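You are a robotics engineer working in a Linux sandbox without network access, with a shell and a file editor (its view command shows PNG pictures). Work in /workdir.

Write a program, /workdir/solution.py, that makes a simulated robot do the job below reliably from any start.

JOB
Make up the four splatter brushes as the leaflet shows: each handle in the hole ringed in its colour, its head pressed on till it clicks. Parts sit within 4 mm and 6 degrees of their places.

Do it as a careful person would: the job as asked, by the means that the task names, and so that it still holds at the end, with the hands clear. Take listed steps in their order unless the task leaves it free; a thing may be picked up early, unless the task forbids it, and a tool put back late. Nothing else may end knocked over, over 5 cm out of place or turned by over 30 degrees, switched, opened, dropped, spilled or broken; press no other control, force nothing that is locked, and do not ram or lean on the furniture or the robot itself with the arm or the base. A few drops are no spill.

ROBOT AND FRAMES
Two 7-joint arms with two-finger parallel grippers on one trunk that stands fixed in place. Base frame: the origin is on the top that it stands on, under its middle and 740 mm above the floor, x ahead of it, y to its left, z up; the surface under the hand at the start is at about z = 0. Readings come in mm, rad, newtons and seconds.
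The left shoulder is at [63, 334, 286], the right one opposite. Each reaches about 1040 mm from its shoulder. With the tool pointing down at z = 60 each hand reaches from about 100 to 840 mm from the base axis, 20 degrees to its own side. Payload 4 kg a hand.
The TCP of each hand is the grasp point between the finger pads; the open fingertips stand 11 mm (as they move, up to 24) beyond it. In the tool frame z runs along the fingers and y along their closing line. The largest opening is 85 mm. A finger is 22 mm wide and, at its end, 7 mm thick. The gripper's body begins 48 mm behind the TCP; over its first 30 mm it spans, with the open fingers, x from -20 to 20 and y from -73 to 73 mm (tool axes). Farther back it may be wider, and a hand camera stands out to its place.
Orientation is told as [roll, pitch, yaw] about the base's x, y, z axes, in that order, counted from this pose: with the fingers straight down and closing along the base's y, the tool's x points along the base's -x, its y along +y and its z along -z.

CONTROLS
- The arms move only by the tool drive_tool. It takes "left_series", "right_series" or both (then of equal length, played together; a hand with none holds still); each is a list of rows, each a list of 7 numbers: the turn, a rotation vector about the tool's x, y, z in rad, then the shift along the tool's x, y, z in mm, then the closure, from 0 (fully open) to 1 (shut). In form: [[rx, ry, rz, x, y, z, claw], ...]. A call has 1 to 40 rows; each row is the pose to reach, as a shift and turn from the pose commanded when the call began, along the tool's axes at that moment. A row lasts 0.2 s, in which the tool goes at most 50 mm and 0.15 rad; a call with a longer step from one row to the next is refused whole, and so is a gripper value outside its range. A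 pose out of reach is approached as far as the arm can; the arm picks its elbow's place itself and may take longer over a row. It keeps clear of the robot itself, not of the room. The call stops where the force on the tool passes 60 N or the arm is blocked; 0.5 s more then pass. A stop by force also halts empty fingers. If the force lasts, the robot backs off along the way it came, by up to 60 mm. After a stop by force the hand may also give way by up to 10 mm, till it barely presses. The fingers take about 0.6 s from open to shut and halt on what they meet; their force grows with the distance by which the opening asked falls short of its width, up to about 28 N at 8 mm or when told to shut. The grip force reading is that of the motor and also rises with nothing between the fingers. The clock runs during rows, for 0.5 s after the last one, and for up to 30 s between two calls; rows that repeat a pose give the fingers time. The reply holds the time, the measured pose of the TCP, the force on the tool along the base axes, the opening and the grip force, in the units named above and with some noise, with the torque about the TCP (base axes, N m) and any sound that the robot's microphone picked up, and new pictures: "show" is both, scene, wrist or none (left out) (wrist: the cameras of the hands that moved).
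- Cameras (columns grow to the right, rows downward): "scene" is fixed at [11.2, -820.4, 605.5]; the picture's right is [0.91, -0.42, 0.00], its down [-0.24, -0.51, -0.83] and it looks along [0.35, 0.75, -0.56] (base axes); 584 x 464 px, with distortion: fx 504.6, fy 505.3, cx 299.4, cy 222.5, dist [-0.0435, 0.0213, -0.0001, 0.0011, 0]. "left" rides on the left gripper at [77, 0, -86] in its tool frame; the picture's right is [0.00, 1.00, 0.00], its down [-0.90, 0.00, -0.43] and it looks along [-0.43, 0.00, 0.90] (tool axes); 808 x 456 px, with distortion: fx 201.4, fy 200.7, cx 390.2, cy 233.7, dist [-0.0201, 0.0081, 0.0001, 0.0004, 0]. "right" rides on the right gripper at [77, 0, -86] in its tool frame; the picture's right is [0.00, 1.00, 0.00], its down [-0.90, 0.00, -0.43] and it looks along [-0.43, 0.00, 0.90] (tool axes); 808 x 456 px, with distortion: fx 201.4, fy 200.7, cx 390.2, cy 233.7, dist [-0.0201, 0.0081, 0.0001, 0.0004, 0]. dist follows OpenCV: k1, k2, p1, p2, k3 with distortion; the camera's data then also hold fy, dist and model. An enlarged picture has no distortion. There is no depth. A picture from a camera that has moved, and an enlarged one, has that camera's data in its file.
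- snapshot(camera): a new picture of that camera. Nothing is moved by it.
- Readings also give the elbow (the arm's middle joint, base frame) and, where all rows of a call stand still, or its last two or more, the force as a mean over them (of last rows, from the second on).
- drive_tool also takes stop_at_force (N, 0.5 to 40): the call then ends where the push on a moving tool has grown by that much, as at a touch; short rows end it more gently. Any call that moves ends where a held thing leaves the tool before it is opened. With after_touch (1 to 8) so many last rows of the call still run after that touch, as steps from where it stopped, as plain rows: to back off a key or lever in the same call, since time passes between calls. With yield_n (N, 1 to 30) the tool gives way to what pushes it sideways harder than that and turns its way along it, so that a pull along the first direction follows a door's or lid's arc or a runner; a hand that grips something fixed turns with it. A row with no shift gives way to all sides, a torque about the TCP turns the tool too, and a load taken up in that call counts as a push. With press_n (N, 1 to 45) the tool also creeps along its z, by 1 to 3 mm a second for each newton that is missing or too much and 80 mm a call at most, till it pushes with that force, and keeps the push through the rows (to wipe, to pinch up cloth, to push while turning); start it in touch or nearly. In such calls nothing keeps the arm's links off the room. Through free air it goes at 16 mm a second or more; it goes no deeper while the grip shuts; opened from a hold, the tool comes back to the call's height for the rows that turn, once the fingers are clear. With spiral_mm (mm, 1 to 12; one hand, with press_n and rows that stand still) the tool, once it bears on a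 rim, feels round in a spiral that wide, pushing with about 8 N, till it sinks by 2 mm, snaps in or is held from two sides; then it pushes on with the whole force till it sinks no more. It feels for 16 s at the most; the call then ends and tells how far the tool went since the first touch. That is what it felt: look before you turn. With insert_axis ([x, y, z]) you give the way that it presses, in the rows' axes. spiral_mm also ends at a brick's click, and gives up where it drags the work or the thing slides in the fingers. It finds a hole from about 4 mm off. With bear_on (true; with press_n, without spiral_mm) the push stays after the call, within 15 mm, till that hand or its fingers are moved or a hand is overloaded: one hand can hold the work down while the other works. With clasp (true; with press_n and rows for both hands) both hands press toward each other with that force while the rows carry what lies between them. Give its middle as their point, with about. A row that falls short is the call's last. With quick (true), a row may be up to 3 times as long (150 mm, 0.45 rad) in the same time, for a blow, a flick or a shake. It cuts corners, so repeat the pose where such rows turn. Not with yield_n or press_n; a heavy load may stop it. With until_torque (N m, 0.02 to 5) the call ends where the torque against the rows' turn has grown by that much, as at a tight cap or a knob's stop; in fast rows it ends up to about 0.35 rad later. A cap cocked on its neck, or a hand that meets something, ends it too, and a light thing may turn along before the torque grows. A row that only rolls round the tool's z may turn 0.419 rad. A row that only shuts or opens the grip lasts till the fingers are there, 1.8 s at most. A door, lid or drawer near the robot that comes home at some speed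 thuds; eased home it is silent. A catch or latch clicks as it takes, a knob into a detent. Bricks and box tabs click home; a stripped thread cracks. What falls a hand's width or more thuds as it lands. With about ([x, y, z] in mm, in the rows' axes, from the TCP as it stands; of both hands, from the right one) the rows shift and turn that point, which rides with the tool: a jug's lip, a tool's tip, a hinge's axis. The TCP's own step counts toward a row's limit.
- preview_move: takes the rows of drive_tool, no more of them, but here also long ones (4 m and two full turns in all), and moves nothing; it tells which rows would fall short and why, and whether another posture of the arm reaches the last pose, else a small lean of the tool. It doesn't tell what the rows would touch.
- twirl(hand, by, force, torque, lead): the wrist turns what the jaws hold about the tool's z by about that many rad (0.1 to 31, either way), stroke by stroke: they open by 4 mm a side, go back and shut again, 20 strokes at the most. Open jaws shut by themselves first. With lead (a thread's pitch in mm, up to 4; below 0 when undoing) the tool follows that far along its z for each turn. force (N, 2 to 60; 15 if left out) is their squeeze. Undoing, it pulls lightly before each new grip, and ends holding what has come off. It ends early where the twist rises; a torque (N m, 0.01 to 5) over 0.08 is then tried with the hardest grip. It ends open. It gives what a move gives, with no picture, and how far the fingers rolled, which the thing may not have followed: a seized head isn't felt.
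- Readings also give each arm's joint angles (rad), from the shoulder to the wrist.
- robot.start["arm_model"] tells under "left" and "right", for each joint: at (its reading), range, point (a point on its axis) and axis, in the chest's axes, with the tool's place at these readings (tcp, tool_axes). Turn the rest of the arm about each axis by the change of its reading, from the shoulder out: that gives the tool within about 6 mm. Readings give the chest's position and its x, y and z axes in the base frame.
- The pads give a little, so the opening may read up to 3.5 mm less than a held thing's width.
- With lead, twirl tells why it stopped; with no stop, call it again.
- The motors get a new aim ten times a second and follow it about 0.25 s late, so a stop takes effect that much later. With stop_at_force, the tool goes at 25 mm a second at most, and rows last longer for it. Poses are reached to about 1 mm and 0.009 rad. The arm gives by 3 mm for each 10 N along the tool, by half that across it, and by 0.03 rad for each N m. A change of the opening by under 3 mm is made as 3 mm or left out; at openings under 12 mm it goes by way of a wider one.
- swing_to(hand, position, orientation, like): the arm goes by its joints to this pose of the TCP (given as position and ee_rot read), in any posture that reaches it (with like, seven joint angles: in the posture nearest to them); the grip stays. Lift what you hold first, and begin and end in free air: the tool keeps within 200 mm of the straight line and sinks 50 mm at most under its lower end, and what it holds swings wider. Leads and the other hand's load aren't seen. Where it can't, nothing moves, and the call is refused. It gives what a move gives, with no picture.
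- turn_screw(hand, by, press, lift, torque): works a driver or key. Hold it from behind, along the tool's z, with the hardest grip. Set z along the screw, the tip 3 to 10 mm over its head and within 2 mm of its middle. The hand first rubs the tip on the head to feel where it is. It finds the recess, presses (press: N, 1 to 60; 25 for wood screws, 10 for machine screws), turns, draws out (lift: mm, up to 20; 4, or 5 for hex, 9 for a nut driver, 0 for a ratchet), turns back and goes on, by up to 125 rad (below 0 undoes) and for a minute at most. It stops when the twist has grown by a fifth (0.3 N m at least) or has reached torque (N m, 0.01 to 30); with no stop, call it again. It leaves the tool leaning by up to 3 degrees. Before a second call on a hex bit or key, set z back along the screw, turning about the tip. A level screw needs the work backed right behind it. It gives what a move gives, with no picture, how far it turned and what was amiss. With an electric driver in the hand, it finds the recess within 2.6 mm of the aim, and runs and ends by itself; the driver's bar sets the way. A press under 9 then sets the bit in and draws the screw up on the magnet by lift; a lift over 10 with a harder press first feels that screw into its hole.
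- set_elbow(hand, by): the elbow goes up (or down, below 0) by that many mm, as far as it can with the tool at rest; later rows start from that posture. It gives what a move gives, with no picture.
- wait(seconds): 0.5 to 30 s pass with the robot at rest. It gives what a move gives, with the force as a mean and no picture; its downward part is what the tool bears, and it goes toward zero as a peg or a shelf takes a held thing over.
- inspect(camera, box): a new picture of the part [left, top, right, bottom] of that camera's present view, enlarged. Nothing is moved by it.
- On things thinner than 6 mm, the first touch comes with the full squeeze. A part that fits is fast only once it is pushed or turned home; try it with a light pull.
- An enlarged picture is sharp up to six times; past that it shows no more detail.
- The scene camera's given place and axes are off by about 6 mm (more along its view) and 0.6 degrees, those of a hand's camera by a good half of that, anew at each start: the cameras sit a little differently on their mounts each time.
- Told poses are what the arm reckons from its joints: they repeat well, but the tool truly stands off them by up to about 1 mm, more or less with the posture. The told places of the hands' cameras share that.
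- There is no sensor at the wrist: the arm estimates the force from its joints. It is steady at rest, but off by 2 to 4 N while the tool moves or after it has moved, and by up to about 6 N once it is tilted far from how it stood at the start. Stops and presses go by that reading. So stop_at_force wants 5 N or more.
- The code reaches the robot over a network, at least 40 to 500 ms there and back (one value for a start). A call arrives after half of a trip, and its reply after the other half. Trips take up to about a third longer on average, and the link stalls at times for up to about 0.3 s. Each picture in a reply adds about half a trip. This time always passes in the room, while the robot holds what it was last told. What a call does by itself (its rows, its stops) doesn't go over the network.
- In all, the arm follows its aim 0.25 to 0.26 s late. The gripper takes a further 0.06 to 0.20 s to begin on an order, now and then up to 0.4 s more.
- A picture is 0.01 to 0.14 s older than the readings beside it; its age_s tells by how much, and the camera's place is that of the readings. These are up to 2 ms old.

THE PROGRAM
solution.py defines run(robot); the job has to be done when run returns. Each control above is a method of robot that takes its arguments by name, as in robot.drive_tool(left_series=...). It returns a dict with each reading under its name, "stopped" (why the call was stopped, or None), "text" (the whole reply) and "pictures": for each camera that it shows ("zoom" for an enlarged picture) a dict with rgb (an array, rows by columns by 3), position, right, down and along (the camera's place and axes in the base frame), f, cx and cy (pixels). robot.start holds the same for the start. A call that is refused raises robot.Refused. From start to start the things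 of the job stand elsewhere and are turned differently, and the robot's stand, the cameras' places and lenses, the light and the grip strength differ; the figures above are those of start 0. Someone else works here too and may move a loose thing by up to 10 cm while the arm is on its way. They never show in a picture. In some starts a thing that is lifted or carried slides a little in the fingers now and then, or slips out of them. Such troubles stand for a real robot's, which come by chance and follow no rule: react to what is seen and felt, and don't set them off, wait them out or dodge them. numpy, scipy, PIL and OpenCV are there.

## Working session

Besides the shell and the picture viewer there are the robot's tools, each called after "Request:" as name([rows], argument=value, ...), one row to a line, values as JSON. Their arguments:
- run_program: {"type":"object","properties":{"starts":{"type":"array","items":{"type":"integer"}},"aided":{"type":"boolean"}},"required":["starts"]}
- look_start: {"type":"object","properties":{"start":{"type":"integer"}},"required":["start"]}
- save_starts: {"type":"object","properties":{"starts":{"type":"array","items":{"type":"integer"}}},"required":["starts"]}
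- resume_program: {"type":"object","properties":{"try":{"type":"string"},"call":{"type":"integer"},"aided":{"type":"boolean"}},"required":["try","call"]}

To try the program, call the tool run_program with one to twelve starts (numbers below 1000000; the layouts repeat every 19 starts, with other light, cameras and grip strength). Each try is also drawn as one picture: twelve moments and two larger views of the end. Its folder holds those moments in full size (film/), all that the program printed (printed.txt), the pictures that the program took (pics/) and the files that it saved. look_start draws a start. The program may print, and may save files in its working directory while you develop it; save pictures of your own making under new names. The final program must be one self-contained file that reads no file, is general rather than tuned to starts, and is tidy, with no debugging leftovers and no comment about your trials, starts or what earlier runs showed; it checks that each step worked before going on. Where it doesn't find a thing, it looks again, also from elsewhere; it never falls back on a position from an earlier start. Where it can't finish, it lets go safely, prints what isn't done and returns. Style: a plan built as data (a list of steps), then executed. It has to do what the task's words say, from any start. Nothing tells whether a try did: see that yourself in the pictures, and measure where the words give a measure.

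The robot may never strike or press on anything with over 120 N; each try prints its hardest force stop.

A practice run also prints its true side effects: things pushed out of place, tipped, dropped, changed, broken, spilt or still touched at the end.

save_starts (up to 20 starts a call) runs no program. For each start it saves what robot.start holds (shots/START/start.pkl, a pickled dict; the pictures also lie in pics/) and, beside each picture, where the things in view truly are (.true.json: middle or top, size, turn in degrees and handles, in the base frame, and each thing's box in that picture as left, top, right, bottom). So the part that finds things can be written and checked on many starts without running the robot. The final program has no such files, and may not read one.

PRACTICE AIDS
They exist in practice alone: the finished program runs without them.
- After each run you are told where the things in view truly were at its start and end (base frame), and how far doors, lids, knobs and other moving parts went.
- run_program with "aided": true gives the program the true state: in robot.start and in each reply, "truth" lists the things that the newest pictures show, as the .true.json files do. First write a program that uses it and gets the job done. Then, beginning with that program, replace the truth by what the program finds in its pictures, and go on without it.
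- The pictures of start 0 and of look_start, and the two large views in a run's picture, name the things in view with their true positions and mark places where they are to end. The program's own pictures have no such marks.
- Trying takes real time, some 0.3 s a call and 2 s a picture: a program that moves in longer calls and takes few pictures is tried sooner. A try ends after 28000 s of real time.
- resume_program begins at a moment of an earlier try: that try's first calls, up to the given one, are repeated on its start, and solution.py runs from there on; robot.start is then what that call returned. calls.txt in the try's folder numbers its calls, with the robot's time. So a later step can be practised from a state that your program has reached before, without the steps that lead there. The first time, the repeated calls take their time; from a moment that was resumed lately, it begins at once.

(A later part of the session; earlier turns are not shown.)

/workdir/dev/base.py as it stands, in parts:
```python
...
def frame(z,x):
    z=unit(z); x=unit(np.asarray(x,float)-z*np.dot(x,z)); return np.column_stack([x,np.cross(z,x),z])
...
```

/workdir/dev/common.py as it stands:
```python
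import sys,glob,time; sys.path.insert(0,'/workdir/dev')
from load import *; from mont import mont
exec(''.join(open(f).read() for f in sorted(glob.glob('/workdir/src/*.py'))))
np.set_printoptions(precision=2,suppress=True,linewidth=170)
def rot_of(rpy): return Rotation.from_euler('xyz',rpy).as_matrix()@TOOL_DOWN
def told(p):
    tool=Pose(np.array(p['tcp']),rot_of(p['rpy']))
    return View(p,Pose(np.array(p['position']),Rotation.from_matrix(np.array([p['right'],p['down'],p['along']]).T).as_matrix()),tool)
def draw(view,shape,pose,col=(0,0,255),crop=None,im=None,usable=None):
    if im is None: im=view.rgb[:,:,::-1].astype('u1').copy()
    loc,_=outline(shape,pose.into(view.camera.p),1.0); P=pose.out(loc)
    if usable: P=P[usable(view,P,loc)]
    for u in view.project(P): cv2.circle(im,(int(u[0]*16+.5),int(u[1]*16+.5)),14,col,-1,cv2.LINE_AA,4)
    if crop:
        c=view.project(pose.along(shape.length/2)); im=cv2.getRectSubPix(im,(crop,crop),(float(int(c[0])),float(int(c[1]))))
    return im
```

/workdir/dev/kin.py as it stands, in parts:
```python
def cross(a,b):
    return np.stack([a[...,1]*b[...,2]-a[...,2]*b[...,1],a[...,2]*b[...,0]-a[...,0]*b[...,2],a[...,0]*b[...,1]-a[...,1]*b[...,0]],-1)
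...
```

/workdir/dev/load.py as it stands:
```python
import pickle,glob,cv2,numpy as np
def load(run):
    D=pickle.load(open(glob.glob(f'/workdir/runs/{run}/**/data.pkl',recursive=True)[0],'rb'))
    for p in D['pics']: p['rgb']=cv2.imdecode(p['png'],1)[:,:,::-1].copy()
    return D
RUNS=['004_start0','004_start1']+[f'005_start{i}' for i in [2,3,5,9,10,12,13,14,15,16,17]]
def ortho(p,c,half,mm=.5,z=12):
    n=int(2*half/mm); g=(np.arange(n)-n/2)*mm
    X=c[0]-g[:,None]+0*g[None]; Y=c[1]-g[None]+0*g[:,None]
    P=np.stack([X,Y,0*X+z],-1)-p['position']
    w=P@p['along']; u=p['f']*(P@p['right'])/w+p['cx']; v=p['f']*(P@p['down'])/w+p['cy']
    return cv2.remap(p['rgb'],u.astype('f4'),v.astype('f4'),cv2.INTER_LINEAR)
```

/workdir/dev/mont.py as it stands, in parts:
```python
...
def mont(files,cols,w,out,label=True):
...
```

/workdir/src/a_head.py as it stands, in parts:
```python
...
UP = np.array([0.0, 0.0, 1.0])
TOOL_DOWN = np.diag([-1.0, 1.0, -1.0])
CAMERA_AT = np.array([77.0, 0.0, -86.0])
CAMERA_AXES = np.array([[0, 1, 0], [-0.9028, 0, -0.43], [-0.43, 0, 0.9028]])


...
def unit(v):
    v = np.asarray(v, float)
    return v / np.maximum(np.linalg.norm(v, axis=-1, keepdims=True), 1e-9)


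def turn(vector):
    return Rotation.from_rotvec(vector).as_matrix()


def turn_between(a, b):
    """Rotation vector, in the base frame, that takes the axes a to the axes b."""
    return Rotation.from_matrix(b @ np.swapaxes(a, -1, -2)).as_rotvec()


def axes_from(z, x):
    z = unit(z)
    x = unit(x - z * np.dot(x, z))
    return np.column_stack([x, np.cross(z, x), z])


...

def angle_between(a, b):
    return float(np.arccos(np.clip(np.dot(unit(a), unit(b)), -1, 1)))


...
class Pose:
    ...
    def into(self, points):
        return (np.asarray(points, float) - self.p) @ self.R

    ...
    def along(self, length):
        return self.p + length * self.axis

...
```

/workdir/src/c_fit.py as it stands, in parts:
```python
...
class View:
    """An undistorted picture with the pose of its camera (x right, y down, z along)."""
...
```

```bash
cd /workdir && cat solution.py | tail -60; cat dev/cal1t.py; cat dev/t1.py; python - <<'E'
import pickle
s=pickle.load(open('shots/0/start.pkl','rb'))
print(s.keys())
print(s['arm_model'])
for k,p in s['pictures'].items(): print(k,{a:b for a,b in p.items() if a!='rgb'})
E
cat shots/0/pics/000_scene.true.json 2>/dev/null | head -c 3000 || ls shots/0 shots/0/pics
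```

```text
        s.q0=np.array(m['at']); s.lo,s.hi=np.array(m['range']).T
        s.pt=np.array(m['point'])@A.T+o; s.ax=np.array([unit(A@a) for a in m['axis']])
        s.tcp=A@m['tcp']+o; s.R=Rot.from_matrix(A@np.array(m['tool_axes']).T).as_matrix()
        s.K=np.array([np.cross(np.eye(3),a) for a in s.ax]); s.K2=s.K@s.K
    def fk(s,q):
        q=np.atleast_2d(q); n=len(q); d=q-s.q0
        M=np.tile(np.eye(3),(n,1,1)); t=np.zeros((n,3)); P=np.empty((n,7,3)); A=np.empty((n,7,3))
        for j in range(7):
            P[:,j]=M@s.pt[j]+t; A[:,j]=M@s.ax[j]
            M=M@(np.eye(3)+np.sin(d[:,j,None,None])*s.K[j]+(1-np.cos(d[:,j,None,None]))*s.K2[j])
            t=P[:,j]-M@s.pt[j]
        return M@s.tcp+t,M@s.R,P,A
    def ik(s,p,R,q,iters=40,margin=.1):
        q=np.array(np.atleast_2d(q),float)
        for i in range(iters+1):
            tp,tR,P,A=s.fk(q)
            e=np.hstack([(p-tp)/300,Rot.from_matrix(R@tR.transpose(0,2,1)).as_rotvec()])
            if i==iters or np.abs(e).max()<1e-4: break
            J=np.concatenate([cross(A,tp[:,None]-P)/300,A],2)
            dq=(J@np.linalg.solve(J.transpose(0,2,1)@J+.002*np.eye(6),e[...,None]))[...,0]
            q=np.clip(q+dq/np.maximum(1,np.abs(dq).max(1,keepdims=True)/.5),s.lo+margin,s.hi-margin)
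        return q,np.abs(e).max(1)<2e-3
def grasp_frame(a,n,g):
    a=np.asarray(a,float); n=np.asarray(n,float)
    return frame(-np.cos(g)*a+np.sin(g)*n,-np.sin(g)*a-np.cos(g)*n)
def best_q(ch,p,R,qnow,n=300):
    rng=np.random.default_rng(0)
    q,ok=ch.ik(np.asarray(p,float),R,rng.uniform(ch.lo,ch.hi,(n,7)),60)
    q=q[ok]
    if not len(q): return None
    P=ch.fk(q)[2]
    c=-P[:,3,2]/60+.3*np.abs(q-qnow).sum(1)+3*np.maximum(0,.5-np.minimum(q-ch.lo,ch.hi-q)).sum(1)+5*(q[:,1]<0)
    return q[c.argmin()]
np.set_printoptions(precision=2,suppress=True,linewidth=150)
Z=np.array([0,0,1.])
def show(a,tag):
    r=a.last;h=a.hand
    print(tag,'t',r['t'],'p',r[h+'_position'],'dp',np.array(r[h+'_position'])-a.p,'F',r[h+'_ft_force'],'w',r[h+'_grip_width'],r[h+'_gripper_force'],[l[:250] for l in r['text'].split('\n') if not l.startswith(('left_','right_','chest','t:','truth','left joints','right joints'))])
def swing(a,p,R):
    q=best_q(a.ch,p,R,np.array(a.last[a.hand+'_joint angles']))
    a.last=a.robot.swing_to(hand=a.hand,position=[*map(float,p)],orientation=[*map(float,rpy_of(R))],like=[*map(float,q)])
    a.p=np.array(p,float);a.R=R
def tr(a,n): print('  truth',[(t['centre'],t['yaw'],t['tilt']) for t in a.last['truth'] if n in t['name']])
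import pickle
def run(robot):
    D={'pics':[]}
    L=Arm(robot,'left'); Rr=Arm(robot,'right')
    def keep(tag,arm,p):
        p=dict(p); p['png']=cv2.imencode('.png',p.pop('rgb')[:,:,::-1])[1]; p['tag']=tag; p['hand']=arm.hand
        p['tcp']=arm.last[arm.hand+'_position']; p['rpy']=arm.last[arm.hand+'_ee_rot']; p['otcp']=Rr.last['right_position']; p['orpy']=Rr.last['right_ee_rot']; p['w']=Rr.last['right_grip_width']
        D['pics'].append(p)
    for a in (L,Rr): a.ch=Chain(robot.start,a.hand)
    Rr.move([380,-200,330],R0)
    swing(L,[380,130,400],grasp_frame(Z,[0,-1,0],1.3))
    for y,cl in ((0,.8),(1.57,.8),(1.57,.62),(1.57,0)):
        Rr.move([380,-200,300],yawed(y),claw=cl); L.last=robot.wait(seconds=.5); Rr.last=L.last
        keep('g',L,look(L,[380,-200,400],320))
    L.move([380,250,400])
    swing(L,[330,300,250],grasp_frame(Z,unit([-1,-1,0]),1.1)); keep('post',L,look(L,[0,0,150],700))
    pickle.dump(D,open('data.pkl','wb'))
import sys; sys.path.insert(0,'dev')
from load import *; from base import *
from scipy.optimize import least_squares
from scipy import ndimage as ndi
np.set_printoptions(precision=2,suppress=True,linewidth=150)
def proj(p,P):
    d=P-p['position']; w=d@p['along']
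    return np.stack([p['f']*(d@p['right'])/w+p['cx'],p['f']*(d@p['down'])/w+p['cy']],-1)
def samp(im,uv): return cv2.remap(im,uv[...,0].astype('f4'),uv[...,1].astype('f4'),cv2.INTER_LINEAR,borderValue=(np.nan,)*3)
def ring(p,c):
    im=cv2.GaussianBlur(p['rgb'].astype('f4'),(0,0),.8); c=np.array(c,float)
    th=np.linspace(0,2*np.pi,72,endpoint=False); d=np.stack([np.cos(th),np.sin(th),0*th],1)
    for w in (6,4,2.5,2):
        r=17.5+np.arange(-w,w+.01,.1)
        s=samp(im,proj(p,c+d[:,None]*r[None,:,None]))
        if np.isnan(s).any(): return None
        g=np.linalg.norm(ndi.gaussian_filter1d(s,3,1,order=1),axis=2)
        rr=r[g.argmax(1)]
        A=np.c_[d[:,:2],np.ones(72),np.cos(2*th),np.sin(2*th)]
        x=least_squares(lambda x:A@x-rr,[0,0,17.5,0,0],loss='cauchy',f_scale=.3).x
        c[:2]+=x[:2]
    return c,x[2],np.median(abs(A@x-rr))
CAL={}
if __name__=='__main__':
  for run in ['009_start4','009_start6','009_start7','009_start18']:
    D=load(run); s=D['truth']['brush stand']; y=np.radians(s['yaw']); d=np.array([np.cos(y),np.sin(y),0]); c0=np.array(s['centre'])+[0,0,26]
    for hand in ('left','right'):
        obs=[];k=0
        for p in D['pics']:
            if p['tag']=='ring' and p['hand']==hand:
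                A=np.array([p['right'],p['down'],p['along']]); k+=1
                for j,o in enumerate((-90,-30,30,90)):
                    r=ring(p,c0+d*o)
                    if r is None or r[2]>.2: continue
                    v=A@(r[0]-p['position']); R=rot_of(p['rpy']); obs.append((k,j,o,CAM_AX@R.T,p['tcp']+R@CAM_AT,v/v[2],r[1]))
        def res(x,obs):
            Q=Rot.from_rotvec(x[3:6]/57.3).as_matrix(); out=[]
            dd=np.array([np.cos(y+x[9]/57.3),np.sin(y+x[9]/57.3),0])
            for k,j,o,A,pos,v,_ in obs:
                w=Q.T@(A@(c0+x[6:9]+dd*o-pos)-x[:3]); out+=list((w-v*w[2])[:2])
            return np.array(out)
        f=least_squares(lambda x:np.r_[res(x,obs)/.3,x[:3]/3,x[3:6]/.35],np.zeros(10))
        r=res(f.x,obs); sd=np.sqrt(np.diag(np.linalg.inv(f.jac.T@f.jac)))
        print(run,hand,len(obs),'t',f.x[:3],'rot',f.x[3:6],'stand',f.x[6:],'rms %.2f max %.2f'%(r.std(),abs(r).max()),'R %.2f'%np.mean([o[6] for o in obs]))
        for sel in ():
            o2=[o for o in obs if o[0] in sel]
            g=least_squares(lambda x:np.r_[res(x,o2)/.3,x[:3]/3,x[3:6]/.35],np.zeros(10)); print('     ',sel,g.x-f.x,'%.2f'%res(g.x,o2).std())
        CAL[run,hand]=f.x
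  print(sd); pickle.dump(CAL,open('dev/calT.pkl','wb'))
from common import *
out={}
for r in RUNS[int(sys.argv[1])::2]:
    D=load(r)
    for n,sh in HEADS.items():
        t=D['truth'][n+' brush head']; V=[told(p) for p in D['pics'] if p['tag']==n]; c=np.array(t['centre']); t0=time.time()
        res=[]
        for yaw in np.radians(np.arange(0,360,15)):
            a=unit(heading(yaw)+UP*np.cos(np.radians(t['tilt']))); R=axes_from(a,np.cross(UP,a))
            if n=='flat' and r=='005_start3': R=axes_from(a,UP)
            p=Pose(c-a*sh.length/2,R)
            B=freedoms(np.eye(3)*4,[UP*.15,np.cross(UP,a)*.1]+([a*.2] if sh.bladed else []))
            res.append(fit_outline(sh,p,V,B,p.along(25),(6,3),spacing=2))
        res.sort(key=lambda x:-x[1]); p,s=res[0]
        out[r,n]=(p,s)
        print(r,n,'%.2f'%s,np.array([x[1] for x in res[1:5]]),'dc',p.along(sh.length/2)-c,'tilt %.1f/%d'%(np.degrees(np.arccos(p.axis[2])),t['tilt']),'%.1fs'%(time.time()-t0),flush=True)
pickle.dump({k:(p.p,p.R,s) for k,(p,s) in out.items()},open(f'dev/fit{sys.argv[1]}.pkl','wb'))
dict_keys(['stopped', 'text', 't', 'left_position', 'left_ee_rot', 'left_ft_force', 'left_moment', 'left_grip_width', 'left_gripper_force', 'left_joint angles', 'left_elbow', 'right_position', 'right_ee_rot', 'right_ft_force', 'right_moment', 'right_grip_width', 'right_gripper_force', 'right_joint angles', 'right_elbow', 'chest position', 'chest axes', 'pictures', 'arm_model'])
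{'left': {'at': [0.68452, 0.51278, -0.00995, 0.98157, 0.00122, 1.64742, 2.44765], 'range': [[-3.05433, 3.05433], [-2.19911, 2.19911], [-3.05433, 3.05433], [0.03491, 2.53073], [-3.05433, 3.05433], [-2.04204, 2.04204], [-3.05433, 3.05433]], 'point': [[60.0, 330.0, -128.3], [63.4, 334.2, 0.0], [147.4, 273.8, 183.4], [223.3, 203.7, 366.7], [379.1, 66.0, 382.6], [460.3, -1.6, 390.7], [459.7, -2.1, 223.3]], 'axis': [[0.0, 0.0, -1.0], [0.6323, 0.7747, 0.0], [0.3801, -0.3102, 0.8714], [0.639, 0.7692, -0.0048], [0.7672, -0.6368, 0.0764], [0.6389, 0.7693, -0.0036], [-0.0025, -0.0026, -1.0]], 'slides': [False, False, False, False, False, False, False], 'tcp': [459.4, -2.5, 81.2], 'tool_axes': [[-1.0, -0.0008, 0.0025], [-0.0008, 1.0, -0.0026], [-0.0025, -0.0026, -1.0]]}, 'right': {'at': [0.3728, 0.30002, 0.87633, 1.65021, -0.23649, 1.30271, -2.59827], 'range': [[-3.05433, 3.05433], [-2.19911, 2.19911], [-3.05433, 3.05433], [0.03491, 2.53073], [-3.05433, 3.05433], [-2.04204, 2.04204], [-3.05433, 3.05433]], 'point': [[60.0, -330.0, -128.3], [62.0, -335.0, 0.0], [122.2, -318.3, 201.0], [182.9, -290.2, 400.6], [357.7, -388.8, 344.0], [445.2, -441.6, 316.0], [445.3, -441.7, 148.6]], 'axis': [[0.0, 0.0, 1.0], [-0.3642, 0.9313, 0.0], [-0.2752, -0.1076, -0.9553], [0.4505, 0.8634, -0.227], [-0.8248, 0.4999, 0.2643], [0.5181, 0.8553, -0.001], [0.0, 0.0012, 1.0]], 'slides': [False, False, False, False, False, False, False], 'tcp': [445.3, -441.9, 6.5], 'tool_axes': [[-1.0, 0.0013, 0.0], [0.0013, 1.0, -0.0012], [0.0, -0.0012, -1.0]]}}
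scene {'position': array([  11.2, -820.4,  605.5]), 'right': array([ 0.9073, -0.4205,  0.    ]), 'down': array([-0.2351, -0.5073, -0.8291]), 'along': array([ 0.3486,  0.7522, -0.5592]), 'f': 504.6, 'cx': 299.4, 'cy': 222.5, 'fy': 505.3, 'dist': array([-0.0435,  0.0213, -0.0001,  0.0011,  0.    ]), 'model': 'radial', 'age_s': 0.137}
right {'position': array([ 368.6, -441. ,  377.8]), 'right': array([-8.0e-04,  1.0e+00, -1.5e-03]), 'down': array([0.9028, 0.0014, 0.4301]), 'along': array([ 0.4301, -0.001 , -0.9028]), 'f': 201.4, 'cx': 390.2, 'cy': 233.7, 'fy': 200.7, 'dist': array([-0.0201,  0.0081,  0.0001,  0.0004,  0.    ]), 'model': 'radial', 'age_s': 0.133}
left {'position': array([384.2,  -2.5, 452.9]), 'right': array([-0.003,  1.   , -0.003]), 'down': array([0.9038, 0.004 , 0.4279]), 'along': array([ 0.4279, -0.0014, -0.9038]), 'f': 201.4, 'cx': 390.2, 'cy': 233.7, 'fy': 200.7, 'dist': array([-0.0201,  0.0081,  0.0001,  0.0004,  0.    ]), 'model': 'radial', 'age_s': 0.106}
{"time_s": 0.0, "things": [{"name": "brush stand", "centre": [359.0, -95.0, 26.0], "size": [240.0, 84.0, 52.0], "yaw": 77.0, "tilt": 0, "foot_top_z": [0.0, 52.0], "box": [268, 196, 336, 290]}, {"name": "red brush handle", "centre": [415.0, 154.0, 25.0], "size": [14.0, 14.0, 107.0], "yaw": 158.0, "tilt": 90, "foot_top_z": [17.0, 33.0], "box": [272, 165, 279, 190]}, {"name": "blue brush handle", "centre": [318.0, 192.0, 25.0], "size": [14.0, 14.0, 107.0], "yaw": 158.0, "tilt": 90, "foot_top_z": [17.0, 33.0], "box": [228, 166, 235, 191]}, {"name": "black brush handle", "centre": [463.0, 135.0, 25.0], "size": [14.0, 14.0, 107.0], "yaw": 158.0, "tilt": 90, "foot_top_z": [17.0, 33.0], "box": [293, 164, 301, 189]}, {"name": "yellow brush handle", "centre": [366.0, 173.0, 25.0], "size": [14.0, 14.0, 107.0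], "yaw": 158.0, "tilt": 90, "foot_top_z": [17.0, 33.0], "box": [250, 166, 256, 191]}, {"name": "flat brush head", "centre": [316.0, -303.0, 7.0], "size": [19.0, 18.0, 56.0], "yaw": -123.0, "tilt": 99, "foot_top_z": [-8.0, 22.0], "box": [311, 310, 346, 328]}, {"name": "stencil brush head", "centre": [388.0, -374.0, 17.0], "size": [18.0, 18.0, 52.0], "yaw": 150.0, "tilt": 91, "foot_top_z": [8.0, 27.0], "box": [374, 323, 408, 338]}, {"name": "fan brush head", "centre": [497.0, -367.0, 13.0], "size": [35.0, 18.0, 56.0], "yaw": 83.0, "tilt": 111, "foot_top_z": [-10.0, 35.0], "box": [425, 301, 459, 316]}, {"name": "round brush head", "centre": [316.0, -464.0, 7.0], "size": [18.0, 18.0, 59.0], "yaw": 139.0, "tilt": 98, "foot_top_z": [-8.0, 22.0], "box": [376, 379, 396, 414]}, {"name": "brush head board", "centre": [405.0, -382.0, 9.0], "size": [150.0, 170.0, 17.0], "yaw": -64.0, "tilt": 0, "foot_top_z": [0.0, 17.0], "box": [333, 288, 468, 396]}, {"name": "brush leaflet", "centre": [652.0, -36.0, 133.0], "size": [420.0, 193.0, 265.0], "yaw": -93.0, "tilt": 0, "foot_top_z": [0.0, 265.0], "box": [327, 58, 499, 265]}, {"name": "handle board", "centre": [390.0, 163.0, 13.0], "size": [160.0, 220.0, 25.0], "yaw": -112.0, "tilt": 0, "foot_top_z": [0.0, 25.0], "box": [216, 167, 313, 206]}]}
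```

View /workdir/start0/pics/000_scene.png

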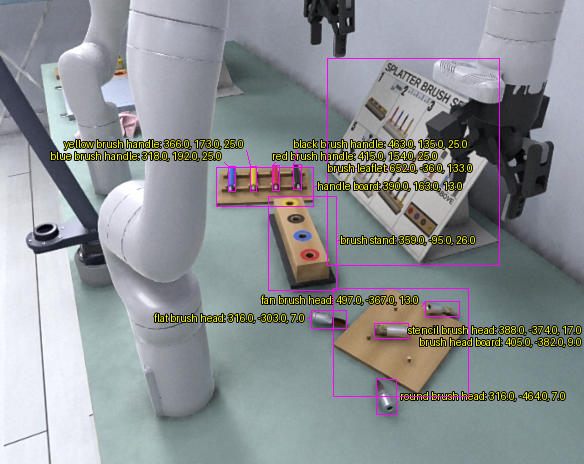

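View /workdir/start0/pics/000_left.png

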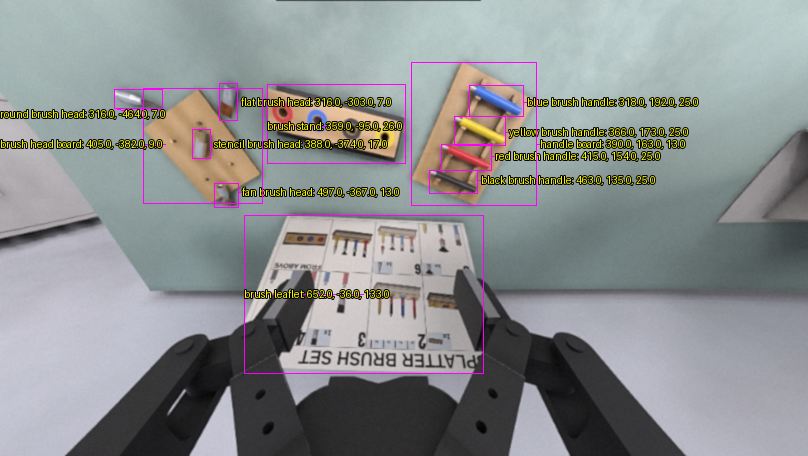

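Request:
save_starts(starts=[19,38,29,48])

```text
shots/19: start.pkl, pics/000_scene.true.json, pics/000_right.true.json, pics/000_left.true.json
shots/38: start.pkl, pics/000_scene.true.json, pics/000_right.true.json, pics/000_left.true.json
shots/29: start.pkl, pics/000_scene.true.json, pics/000_right.true.json, pics/000_left.true.json
shots/48: start.pkl, pics/000_scene.true.json, pics/000_right.true.json, pics/000_left.true.json
```

```bash
cd /workdir && python - <<'E'
import json,glob,pickle
for s in (0,19,38,10,29,48):
    T={}
    for f in glob.glob(f'shots/{s}/pics/*.true.json'):
        for t in json.load(open(f))['things']: T[t['name']]=t
    st=pickle.load(open(f'shots/{s}/start.pkl','rb'))
    print(s,st['left_position'],st['right_position'],st['chest position'],st['pictures']['scene']['position'])
    print('   ',[(n.split()[0],*map(int,t['centre']),int(t['yaw']),t['tilt']) for n,t in sorted(T.items()) if 'brush handle' not in n])
E
python - <<'E'
import sys; sys.path.insert(0,'/workdir/dev')
from common import *
ims=[]
for r in ['005_start3','005_start10','005_start13']:
    D=load(r)
    for p in D['pics']:
        if p['tag'] in('surveyLz','surveyRz'): ims.append(p['rgb'][:,:,::-1]); print(r,p['tag'],p['tcp'],p['rpy'],p['f'],p['cx'],p['cy'],p['rgb'].shape)
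mont(ims,2,700,'/workdir/view/m.png')
E
```

```text
0 [459.5, -2.2, 367.0] [445.5, -441.7, 292.4] [-0.1, -0.0, 285.8] [  11.2 -820.4  605.5]
    [('brush', 405, -382, 9, -64, 0), ('brush', 652, -36, 133, -93, 0), ('brush', 359, -95, 26, 77, 0), ('fan', 497, -367, 13, 83, 111), ('flat', 316, -303, 7, -123, 99), ('handle', 390, 163, 13, -112, 0), ('round', 316, -464, 7, 139, 98), ('stencil', 388, -374, 17, 150, 91)]
19 [459.3, 19.1, 366.8] [360.1, -286.4, 345.8] [0.1, 0.0, 286.0] [  52.3  -76.7 1013.6]
    [('brush', 405, -382, 9, -64, 0), ('brush', 652, -36, 133, -93, 0), ('brush', 359, -95, 26, 77, 0), ('fan', 497, -368, 13, 83, 111), ('flat', 316, -303, 7, -123, 99), ('handle', 390, 163, 13, -112, 0), ('round', 316, -464, 7, 138, 98), ('stencil', 388, -374, 17, 150, 91)]
38 [459.1, 27.7, 367.0] [360.0, -285.7, 356.2] [-0.1, -0.0, 285.7] [  97.1  -91.5 1027.3]
    [('brush', 405, -382, 9, -64, 0), ('brush', 652, -36, 133, -93, 0), ('brush', 359, -95, 26, 77, 0), ('fan', 497, -368, 13, 83, 111), ('flat', 316, -303, 7, -123, 99), ('handle', 390, 163, 13, -112, 0), ('round', 316, -464, 7, 138, 98), ('stencil', 388, -374, 17, 150, 91)]
10 [449.8, 374.7, 306.8] [452.4, -78.4, 344.6] [-0.2, 0.1, 285.7] [ 86.6 -52.4 991.2]
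    [('brush', 385, -205, 9, -90, 0), ('brush', 642, 65, 133, -87, 0), ('brush', 263, 93, 26, -165, 0), ('fan', 299, -238, 13, -67, 111), ('flat', 410, -146, 14, 170, 101), ('handle', 390, 306, 13, -108, 0), ('round', 372, -91, 7, -97, 98), ('stencil', 483, -184, 9, -82, 91)]
29 [466.1, 352.8, 268.2] [365.0, -88.9, 345.7] [0.1, -0.0, 285.9] [ 132.5 -599.   675. ]
    [('brush', 385, -205, 9, -90, 0), ('brush', 642, 65, 133, -87, 0), ('brush', 263, 93, 26, -165, 0), ('fan', 299, -238, 13, -67, 111), ('flat', 410, -146, 14, 170, 101), ('handle', 390, 306, 13, -108, 0), ('round', 372, -91, 7, -97, 98), ('stencil', 483, -184, 9, -82, 91)]
48 [452.7, 301.4, 309.2] [371.5, -58.8, 301.6] [-0.2, 0.0, 285.9] [128.1 219.9 992.1]
    [('brush', 385, -205, 9, -90, 0), ('brush', 642, 65, 133, -87, 0), ('brush', 263, 93, 26, -165, 0), ('fan', 299, -238, 13, -67, 111), ('flat', 410, -146, 14, 170, 101), ('handle', 390, 306, 13, -108, 0), ('round', 372, -91, 7, -97, 98), ('stencil', 483, -184, 9, -82, 91)]
005_start3 surveyLz [399.6, 199.0, 329.4] [0.002, -0.002, 0.0] 412.3 404.9 396.4 (455, 808, 3)
005_start3 surveyRz [399.3, -230.7, 329.9] [0.002, 0.0, 0.0] 414.3 426.7 396.1 (455, 808, 3)
005_start10 surveyLz [400.3, 199.4, 330.2] [0.005, -0.002, 0.0] 412.3 406.9 396.4 (455, 808, 3)
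005_start10 surveyRz [399.8, -229.7, 329.6] [0.003, 0.002, 0.002] 412.4 428.8 394.3 (455, 808, 3)
005_start13 surveyLz [399.9, 199.6, 330.1] [-0.001, -0.002, 0.002] 412.3 404.9 396.4 (455, 808, 3)
005_start13 surveyRz [400.1, -229.3, 330.0] [-0.004, -0.002, -0.002] 412.3 426.7 396.4 (455, 808, 3)
```

View /workdir/view/m.png

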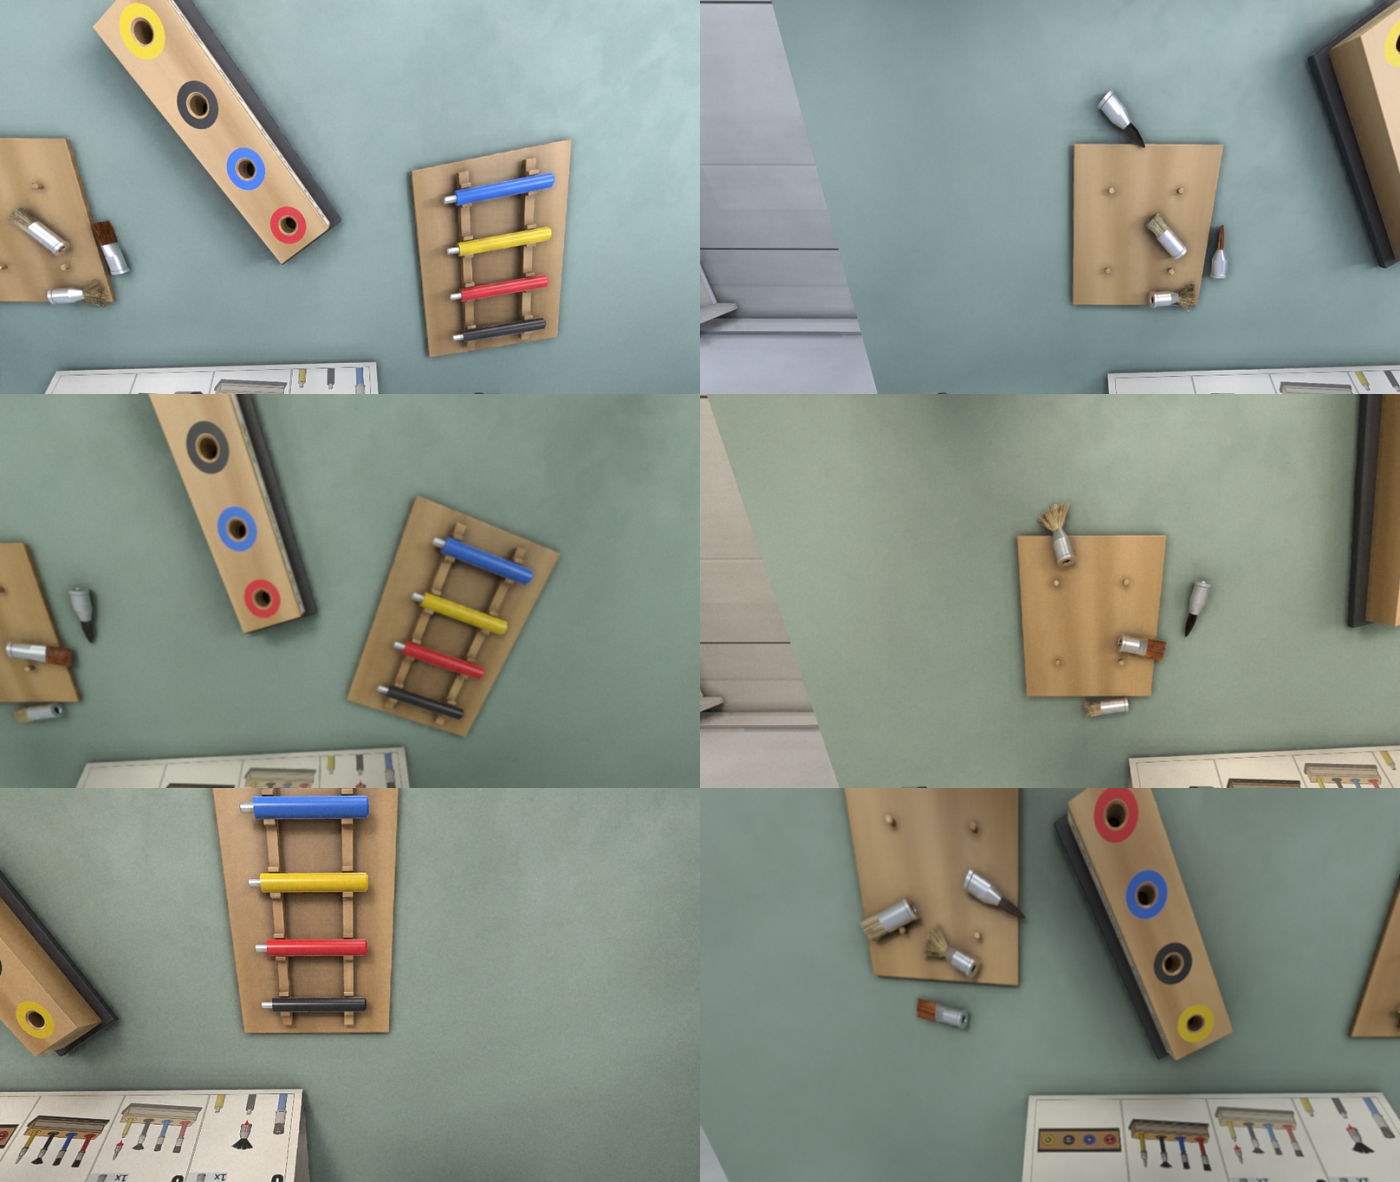

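```bash
cd /workdir && python - <<'E'
import pickle,sys
sys.path.insert(0,'dev')
from common import *
for s in (0,3,7,19,38,29,48):
    st=pickle.load(open(f'shots/{s}/start.pkl','rb'))
    for h in ('left','right'):
        p=st['pictures'][h]; T=Pose(np.array(st[h+'_position']),rot_of(st[h+'_ee_rot']))
        print(s,h,T.into(p['position']),T.R.T@p['along'],p['f'],p['cx'],p['cy'],p['rgb'].shape,st[h+'_position'],st[h+'_ee_rot'],np.array(st[h+'_joint angles']))
E
head -c 1500 runs/010_start4/calls.txt; ls runs/010_start4/pics | head
```

```text
0 left [ 75.47  -0.49 -85.75] [-0.43  0.    0.9 ] 201.4 390.2 233.7 (456, 808, 3) [459.5, -2.2, 367.0] [-0.004, 0.002, 0.002] [ 0.68  0.51 -0.01  0.98  0.    1.65  2.45]
0 right [ 76.9    0.38 -85.4 ] [-0.43  0.    0.9 ] 201.4 390.2 233.7 (456, 808, 3) [445.5, -441.7, 292.4] [-0.002, 0.0, -0.002] [ 0.37  0.3   0.88  1.65 -0.24  1.3  -2.6 ]
3 left [ 78.21   0.14 -85.68] [-0.43  0.    0.9 ] 201.4 390.2 233.7 (456, 808, 3) [406.2, 361.5, 277.7] [0.0, -0.001, -0.002] [ 1.02  0.33  1.45  1.85 -0.34  1.27 -2.61]
3 right [ 76.9   -0.52 -85.7 ] [-0.43  0.    0.9 ] 201.4 390.2 233.7 (456, 808, 3) [374.0, -39.8, 333.7] [0.0, 0.0, 0.001] [ 0.65  0.29 -0.12  1.44  0.04  1.42  2.37]
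7 left [ 77.73   0.2  -86.16] [-0.43  0.    0.9 ] 201.4 390.2 233.7 (456, 808, 3) [432.6, 156.4, 358.9] [0.0, -0.002, 0.0] [-0.05  0.3  -0.68  1.41  0.19  1.5   2.53]
7 right [ 76.63  -0.35 -85.55] [-0.43 -0.    0.9 ] 201.4 390.2 233.7 (456, 808, 3) [402.8, -221.6, 360.7] [0.0, -0.002, 0.002] [-0.66  0.33 -1.31  1.54  0.33  1.51  2.48]
19 left [ 77.8  -0.1 -85.9] [-0.43  0.    0.9 ] 201.4 390.2 233.7 (456, 808, 3) [459.3, 19.1, 366.8] [0.0, 0.0, 0.0] [ 0.66  0.47 -0.    1.04  0.    1.62  2.48]
19 right [ 76.73  -0.4  -85.55] [-0.43 -0.    0.9 ] 201.4 390.2 233.7 (456, 808, 3) [360.1, -286.4, 345.8] [0.0, -0.002, 0.0] [ 1.98 -0.56  1.19  1.78  0.51  1.59  2.3 ]
38 left [ 75.3  -0.1 -85.8] [-0.43  0.    0.9 ] 201.4 390.2 233.7 (456, 808, 3) [459.1, 27.7, 367.0] [0.0, 0.0, 0.0] [ 0.55  0.47 -0.17  1.06  0.08  1.62  2.44]
38 right [ 77.1   0.4 -85.1] [-0.43  0.    0.9 ] 201.4 390.2 233.7 (456, 808, 3) [360.0, -285.7, 356.2] [0.0, 0.0, 0.0] [ 1.98 -0.55  1.18  1.75  0.5   1.61  2.31]
29 left [ 77.3   0.8 -85.9] [-0.43  0.    0.9 ] 201.4 390.2 233.7 (456, 808, 3) [466.1, 352.8, 268.2] [0.0, 0.0, 0.0] [ 0.83  0.53  1.37  1.7  -0.53  1.36 -2.51]
29 right [ 77.07  -0.32 -85.55] [-0.43  0.    0.9 ] 201.4 390.2 233.7 (456, 808, 3) [365.0, -88.9, 345.7] [-0.002, 0.002, 0.002] [ 0.45  0.2  -0.27  1.52  0.05  1.43  2.42]
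48 left [ 77.5   -0.94 -85.9 ] [-0.43 -0.    0.9 ] 201.4 390.2 233.7 (456, 808, 3) [452.7, 301.4, 309.2] [0.0, 0.0, 0.002] [-0.78  0.51 -1.33  1.58  0.5   1.44  2.56]
48 right [ 77.56  -0.1  -84.91] [-0.43 -0.    0.9 ] 201.4 390.2 233.7 (456, 808, 3) [371.5, -58.8, 301.6] [0.0, -0.004, 0.0] [ 0.56  0.27 -0.21  1.56  0.06  1.31  2.37]
1 1.6 s drive_tool
2 10.6 s swing_to
3 12.1 s drive_tool
4 13.2 s wait
5 13.3 s inspect
6 17.3 s drive_tool
7 18.4 s wait
8 18.6 s inspect
9 19.7 s drive_tool
10 20.8 s wait
11 20.9 s inspect
12 22.2 s drive_tool
13 23.3 s wait
14 23.4 s inspect
15 24.9 s drive_tool
16 27.5 s swing_to
17 27.6 s inspect
000_left.json
000_left.png
000_right.json
000_right.png
000_scene.json
000_scene.png
006_zoom.json
006_zoom.png
010_zoom.json
010_zoom.png
```

```bash
cd /workdir && mkdir -p old && cp src/*.py old/ && python - <<'E'
import re
s=open('src/a_head.py').read()
s=s.replace('''CAMERA_AT = np.array([77.0, 0.0, -86.0])
CAMERA_AXES = np.array([[0, 1, 0], [-0.9028, 0, -0.43], [-0.43, 0, 0.9028]])
''','''

class Trouble(Exception):
    """A step did not go as planned."""
''')
s=s.replace('''def angle_between(a, b):''','''def cross(a, b):
    return a[..., [1, 2, 0]] * b[..., [2, 0, 1]] - a[..., [2, 0, 1]] * b[..., [1, 2, 0]]


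def angle_between(a, b):''')
s+='''

def level(x, y, z, yaw):
    return Pose(np.array([x, y, z], float), turn(yaw * UP))


@dataclass(frozen=True)
class Block:
    """An obstacle: a box about a pose, padded all round."""
    pose: Pose
    half: tuple
    padding: float = 0.0

    def distance(self, points):
        beyond = np.abs(self.pose.into(points)) - self.half
        outside = np.sqrt((np.maximum(beyond, 0) ** 2).sum(-1))
        return outside + np.minimum(beyond.max(-1), 0) - self.padding


def box(frame, middle, half, padding=0.0):
    return Block(Pose(frame.out(middle), frame.R), half, padding)


def rod(a, b, radius):
    a, b = np.asarray(a, float), np.asarray(b, float)
    return Block(Pose((a + b) / 2, axes_from(b - a, np.array([0.53, 0.67, 0.51]))),
                 (0, 0, np.linalg.norm(b - a) / 2), radius)


def clearance(blocks, centres, radii=0.0):
    """Least distance between the blocks and each row of balls."""
    return np.min([(block.distance(centres) - radii).min(-1) for block in blocks], axis=0)
'''
open('src/a_head.py','w').write(s)
E
cat > src/e_arm.py <<'E'


# ---------------------------------------------------------------- the arms

CAMERA = Pose(np.array([77.0, 0.0, -86.0]), turn([0, -0.4445, 0]) @ turn(np.pi / 2 * UP))
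PAD_HALF, PAD_BACK, PAD_TIP, PAD_THICK = 11.0, -13.6, 23.9, 6.7
FULL_OPENING = 85.0


def hand_balls(opening):
    """Balls (x, y, z, radius in the tool frame) that cover the hand behind its finger pads."""
    y = opening / 2
    side = [(8, y + 12, -18, 13), (-8, y + 12, -18, 13), (8, y + 28, -36, 13), (-8, y + 28, -36, 13),
            (0, y / 4 + 51, -63, 16), (0, 22, -72, 25), (-40, 8, -93, 15), (-40, 8, -112, 15), (62, 25, -151, 25)]
    middle = [(0, 0, -105, 40), (0, 0, -145, 43), (0, 0, -190, 45), (0, 0, -235, 48), (0, 0, -280, 50),
              (83, 0, -98, 22), (58, 0, -112, 15)]
    return np.array(side + [(x, -y, z, r) for x, y, z, r in side] + middle, float)


def finger_points(shut, opening):
    """Points on the fingers, on their way from an opening to the width at which they shut."""
    inner, outer = shut / 2, opening / 2 + PAD_THICK
    across, out = np.linspace(-PAD_HALF, PAD_HALF, 7), np.linspace(inner, outer, 5)
    side = [(x, y, PAD_TIP) for x in across for y in out]
    side += [(x, y, z) for x in (-PAD_HALF, PAD_HALF) for y in out[::2] for z in (20, 16, 11, 5, -3, -12)]
    side += [(x, outer + 6.5, z) for x in (-7.5, 0, 7.5) for z in (17, 10, 0)]
    return np.vstack([side, np.array(side) * [1, -1, 1]])


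class Chain:
    """Kinematics of one arm, for many postures at once."""

    def __init__(self, start, hand):
        model = start["arm_model"][hand]
        chest = Pose(np.array(start["chest position"]), np.array(start["chest axes"]).T)
        self.home, (self.low, self.high) = np.array(model["at"]), np.array(model["range"]).T
        self.points, self.axes = chest.out(model["point"]), unit(np.array(model["axis"]) @ chest.R.T)
        self.tool = chest @ Pose(np.array(model["tcp"]), Rotation.from_matrix(model["tool_axes"]).inv().as_matrix())
        self.skews = np.array([np.cross(np.eye(3), axis) for axis in self.axes])

    def forward(self, postures):
        """Tool places and axes, and the points and axes of the joints."""
        change = np.atleast_2d(postures) - self.home
        R, t = np.tile(np.eye(3), (len(change), 1, 1)), np.zeros((len(change), 3))
        points, axes = np.empty((2, len(change), 7, 3))
        for j, skew in enumerate(self.skews):
            points[:, j], axes[:, j] = R @ self.points[j] + t, R @ self.axes[j]
            angle = change[:, j, None, None]
            R = R @ (np.eye(3) + np.sin(angle) * skew + (1 - np.cos(angle)) * (skew @ skew))
            t = points[:, j] - R @ self.points[j]
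        return R @ self.tool.p + t, R @ self.tool.R, points, axes

    def solve(self, goal, seeds, rounds=40):
        """Postures near the seeds that give the goal, and which of them do."""
        postures = np.array(seeds, float)
        for _ in range(rounds):
            p, R, points, axes = self.forward(postures)
            error = np.hstack([(goal.p - p) / 300, turn_between(R, goal.R)])
            if np.abs(error).max() < 1e-4:
                break
            effect = np.concatenate([cross(axes, p[:, None] - points) / 300, axes], 2)
            damped = effect.transpose(0, 2, 1) @ effect + 0.002 * np.eye(6)
            step = (effect @ np.linalg.solve(damped, error[..., None]))[..., 0]
            step /= np.maximum(1, 2 * np.abs(step).max(1, keepdims=True))
            postures = np.clip(postures + step, self.low + 0.12, self.high - 0.12)
        return postures, np.abs(error).max(1) < 1e-3

    def room(self, postures, blocks, balls):
        """How far each posture keeps the arm, and the balls that ride on the tool, from everything."""
        p, R, points, _ = self.forward(postures)
        shoulder, elbow, wrist = points[:, 1, None], points[:, 3, None], points[:, 5, None]
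        upper = shoulder + (elbow - shoulder) * np.array([0.4, 0.6, 0.8, 1.0])[:, None]
        lower = elbow + (wrist - elbow) * np.array([0.2, 0.4, 0.6, 0.8, 1.0])[:, None]
        hand = p[:, None] + balls[:, :3] @ R.transpose(0, 2, 1)
        column = rod(self.points[0] * [1, 1, 0], self.points[0] + 120 * UP, 54)
        outside = clearance(blocks + [column], np.concatenate([upper, lower, hand], 1), np.r_[[62] * 9, balls[:, 3]])
        inside = np.linalg.norm(hand[:, :, None] - upper[:, None], axis=-1) - balls[:, 3, None] - 60
        return np.minimum(outside, inside.min((1, 2)))


class Arm:
    """One arm with its hand and camera."""

    def __init__(self, robot, hand):
        self.robot, self.hand = robot, hand
        self.side = 1 if hand == "left" else -1
        self.chain = Chain(robot.start, hand)
        self.lens = robot.start["pictures"][hand]
        self.reply = robot.start
        self.mount, self.calibrated = CAMERA, False
        self.opening = FULL_OPENING
        self.rng = np.random.default_rng(0)

    def read(self, name):
        return np.array(self.reply[f"{self.hand}_{name}"], float)

    @property
    def pose(self):
        return Pose(self.read("position"), Rotation.from_euler("xyz", self.read("ee_rot")).as_matrix() @ TOOL_DOWN)

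    @property
    def posture(self):
        return self.read("joint angles")

    def blocks(self):
        """This arm as an obstacle to the other."""
        points, tool = self.chain.forward(self.posture)[2][0], self.pose
        joints = [points[0] * [1, 1, 0], points[1], points[3], points[5], tool.along(-100)]
        return [rod(a, b, 62) for a, b in zip(joints, joints[1:])] + [box(tool, (25, 0, -80), (70, 65, 95), 15)]

    def balls(self, load=()):
        fingers = [(0, side * (self.opening / 2 + 5), z, 12.5) for side in (-1, 1) for z in (0, 14)]
        return np.vstack([hand_balls(self.opening), *fingers, *load])

    def drive(self, rows, **options):
        rows = [[*map(float, row), float(1 - self.opening / FULL_OPENING)] for row in rows]
        self.reply = self.robot.drive_tool(**{f"{self.hand}_series": rows}, **options)
        return self.reply["stopped"]

    def slide(self, goal, step=15.0, **options):
        """Go straight to a pose; tells why the arm stopped short, if it did."""
        here = self.pose
        move = np.r_[here.R.T @ turn_between(here.R, goal.R), here.into(goal.p)]
        count = int(np.clip(np.ceil(max(np.linalg.norm(move[3:]) / step, np.linalg.norm(move[:3]) / 0.1)), 1, 40))
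        return self.drive(move * np.arange(1, count + 1)[:, None] / count, **options)

    def settle(self, goal):
        """Take up the last fraction of a millimetre."""
        for _ in range(3):
            here = self.pose
            if np.linalg.norm(goal.p - here.p) < 0.35 and np.linalg.norm(turn_between(here.R, goal.R)) < 0.005:
                return
            if self.slide(goal, step=4.0, stop_at_force=15):
                raise Trouble("the hand met something")

    def grip(self, opening):
        self.opening = float(np.clip(opening, 0, FULL_OPENING))
        self.drive(np.zeros((3, 6)))
        return float(self.read("grip_width"))

    def reach(self, poses, blocks, balls, start=None, margin=6.0):
        """The cheapest posture at the first pose from which the arm can follow the rest, and its cost."""
        chain, start = self.chain, self.posture if start is None else start
        if max(np.linalg.norm(pose.along(-309) - chain.points[1]) for pose in poses) > 725:
            return None, np.inf
        seeds = np.vstack([start, start + self.rng.normal(0, 0.6, (20, 7)), self.rng.uniform(chain.low, chain.high, (70, 7))])
        first, good = chain.solve(poses[0], seeds)
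        first = now = first[good]
        cost = 0.5 * (np.abs(first - start) * [1.5, 1.5, 1, 1, 0.6, 0.8, 0.4]).sum(1)
        for pose in poses:
            if not len(first):
                break
            now, good = chain.solve(pose, now, 12)
            spare, room = np.minimum(now - chain.low, chain.high - now), chain.room(now, blocks, balls)
            elbow = chain.forward(now)[2][:, 3, 2]
            cost = cost + (8 * np.maximum(0.45 - spare, 0).sum(1) + np.maximum(600 - elbow, 0) / 70
                           + 5 * np.maximum(0.45 - now[:, 3], 0) + np.maximum(25 - room, 0) / 12) / len(poses)
            good &= (room > margin) & (spare.min(1) > 0.15)
            first, now, cost = first[good], now[good], cost[good]
        return (first[cost.argmin()], cost.min()) if len(first) else (None, np.inf)

    def route(self, goal, blocks, balls):
        """Postures to pass through so that the swing to a posture stays in free air."""
        chain, start = self.chain, self.posture
        ends = np.minimum(chain.room([start, goal], blocks, balls) - 2, 30)

        def free(*stops):
            path = np.vstack([np.linspace(a, b, int(np.abs(b - a).max() / 0.05) + 2) for a, b in zip(stops, stops[1:])])
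            gone = np.linalg.norm(chain.forward(path)[0][:, None] - chain.forward([start, goal])[0], axis=2)
            gone += 100 * np.abs(path[:, None] - [start, goal]).max(2)
            return (chain.room(path, blocks, balls) > np.minimum((ends + 0.1 * gone).min(1), 30)).all()

        if free(start, goal):
            return [goal]
        spread = self.rng.uniform(0.1, 1.0, (600, 1))
        vias = start + (goal - start) * self.rng.uniform(0, 1, (600, 1)) + spread * self.rng.normal(0, 1, (600, 7))
        vias = np.clip(vias, chain.low + 0.2, chain.high - 0.2)
        vias = vias[chain.room(vias, blocks, balls) > 45]
        for via in sorted(vias, key=lambda v: np.linalg.norm(v - start) + np.linalg.norm(v - goal))[:150]:
            if free(start, via, goal):
                return [via, goal]
        raise Trouble("no free way for the arm")

    def swing(self, goal):
        """Go to a posture by the joints, in pieces that keep close to the way that was checked."""
        start = self.posture
        p, R, _, _ = self.chain.forward(np.linspace(start, goal, 9))
        if np.linalg.norm(p - np.linspace(p[0], p[-1], 9), axis=1).max() > 45:
            self.swing((start + goal) / 2)
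            self.swing(goal)
            return
        angles = Rotation.from_matrix(R[-1] @ TOOL_DOWN).as_euler("xyz")
        try:
            self.reply = self.robot.swing_to(hand=self.hand, position=p[-1].tolist(),
                                             orientation=angles.tolist(), like=goal.tolist())
        except self.robot.Refused as refusal:
            raise Trouble(f"the swing was refused: {refusal}") from refusal
        if self.reply["stopped"]:
            raise Trouble(f"the swing was stopped: {self.reply['stopped']}")

    def zoom(self, frame):
        self.reply = self.robot.inspect(camera=self.hand, box=[int(edge) for edge in frame])
        return View(self.reply["pictures"]["zoom"], self.pose @ self.mount, self.pose)

    def look(self, point, span):
        """An enlarged picture that shows at least span mm about a point."""
        size = np.array(self.lens["rgb"].shape[1::-1])
        seen = (self.pose @ self.mount).into(point)
        half = size / size[1] * np.clip(self.lens["f"] * span / seen[2], size[1] / 6, size[1] - 2) / 2
        middle = np.clip(self.lens["f"] * seen[:2] / seen[2] + [self.lens["cx"], self.lens["cy"]], half, size - half)
        return self.zoom([*(middle - half), *(middle + half)])
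E
cat > src/b_shapes.py.new <<'E'
E
rm src/b_shapes.py.new
python - <<'E'
import sys; sys.path.insert(0,'/workdir/dev')
from common import *
print(CAMERA.R.T)
st=pickle.load(open('/workdir/shots/0/start.pkl','rb'))
class Rb: start=st
a=Arm(Rb,'right'); print(a.chain.forward(a.posture)[:2],a.pose)
bl=[box(level(0,0,0,0),(400,0,-50),(2000,2000,50))]
t=time.time(); print(a.reach([Pose(np.array([300,-100,100.]),TOOL_DOWN),Pose(np.array([300,-100,50.]),TOOL_DOWN)],bl,a.balls()),time.time()-t)
E
```

```text
[[ 0.    1.    0.  ]
 [-0.9   0.   -0.43]
 [-0.43  0.    0.9 ]]
(array([[ 446.26, -441.26,  292.64]]), array([[[-1., -0.,  0.],
        [-0.,  1., -0.],
        [-0., -0., -1.]]])) Pose(p=array([ 445.5, -441.7,  292.4]), R=array([[-1.,  0., -0.],
       [ 0.,  1., -0.],
       [ 0., -0., -1.]]))
(array([ 0.46,  0.43, -0.39,  2.16,  0.29,  0.59,  2.08]), np.float64(3.346435273287704)) 0.03864479064941406
```

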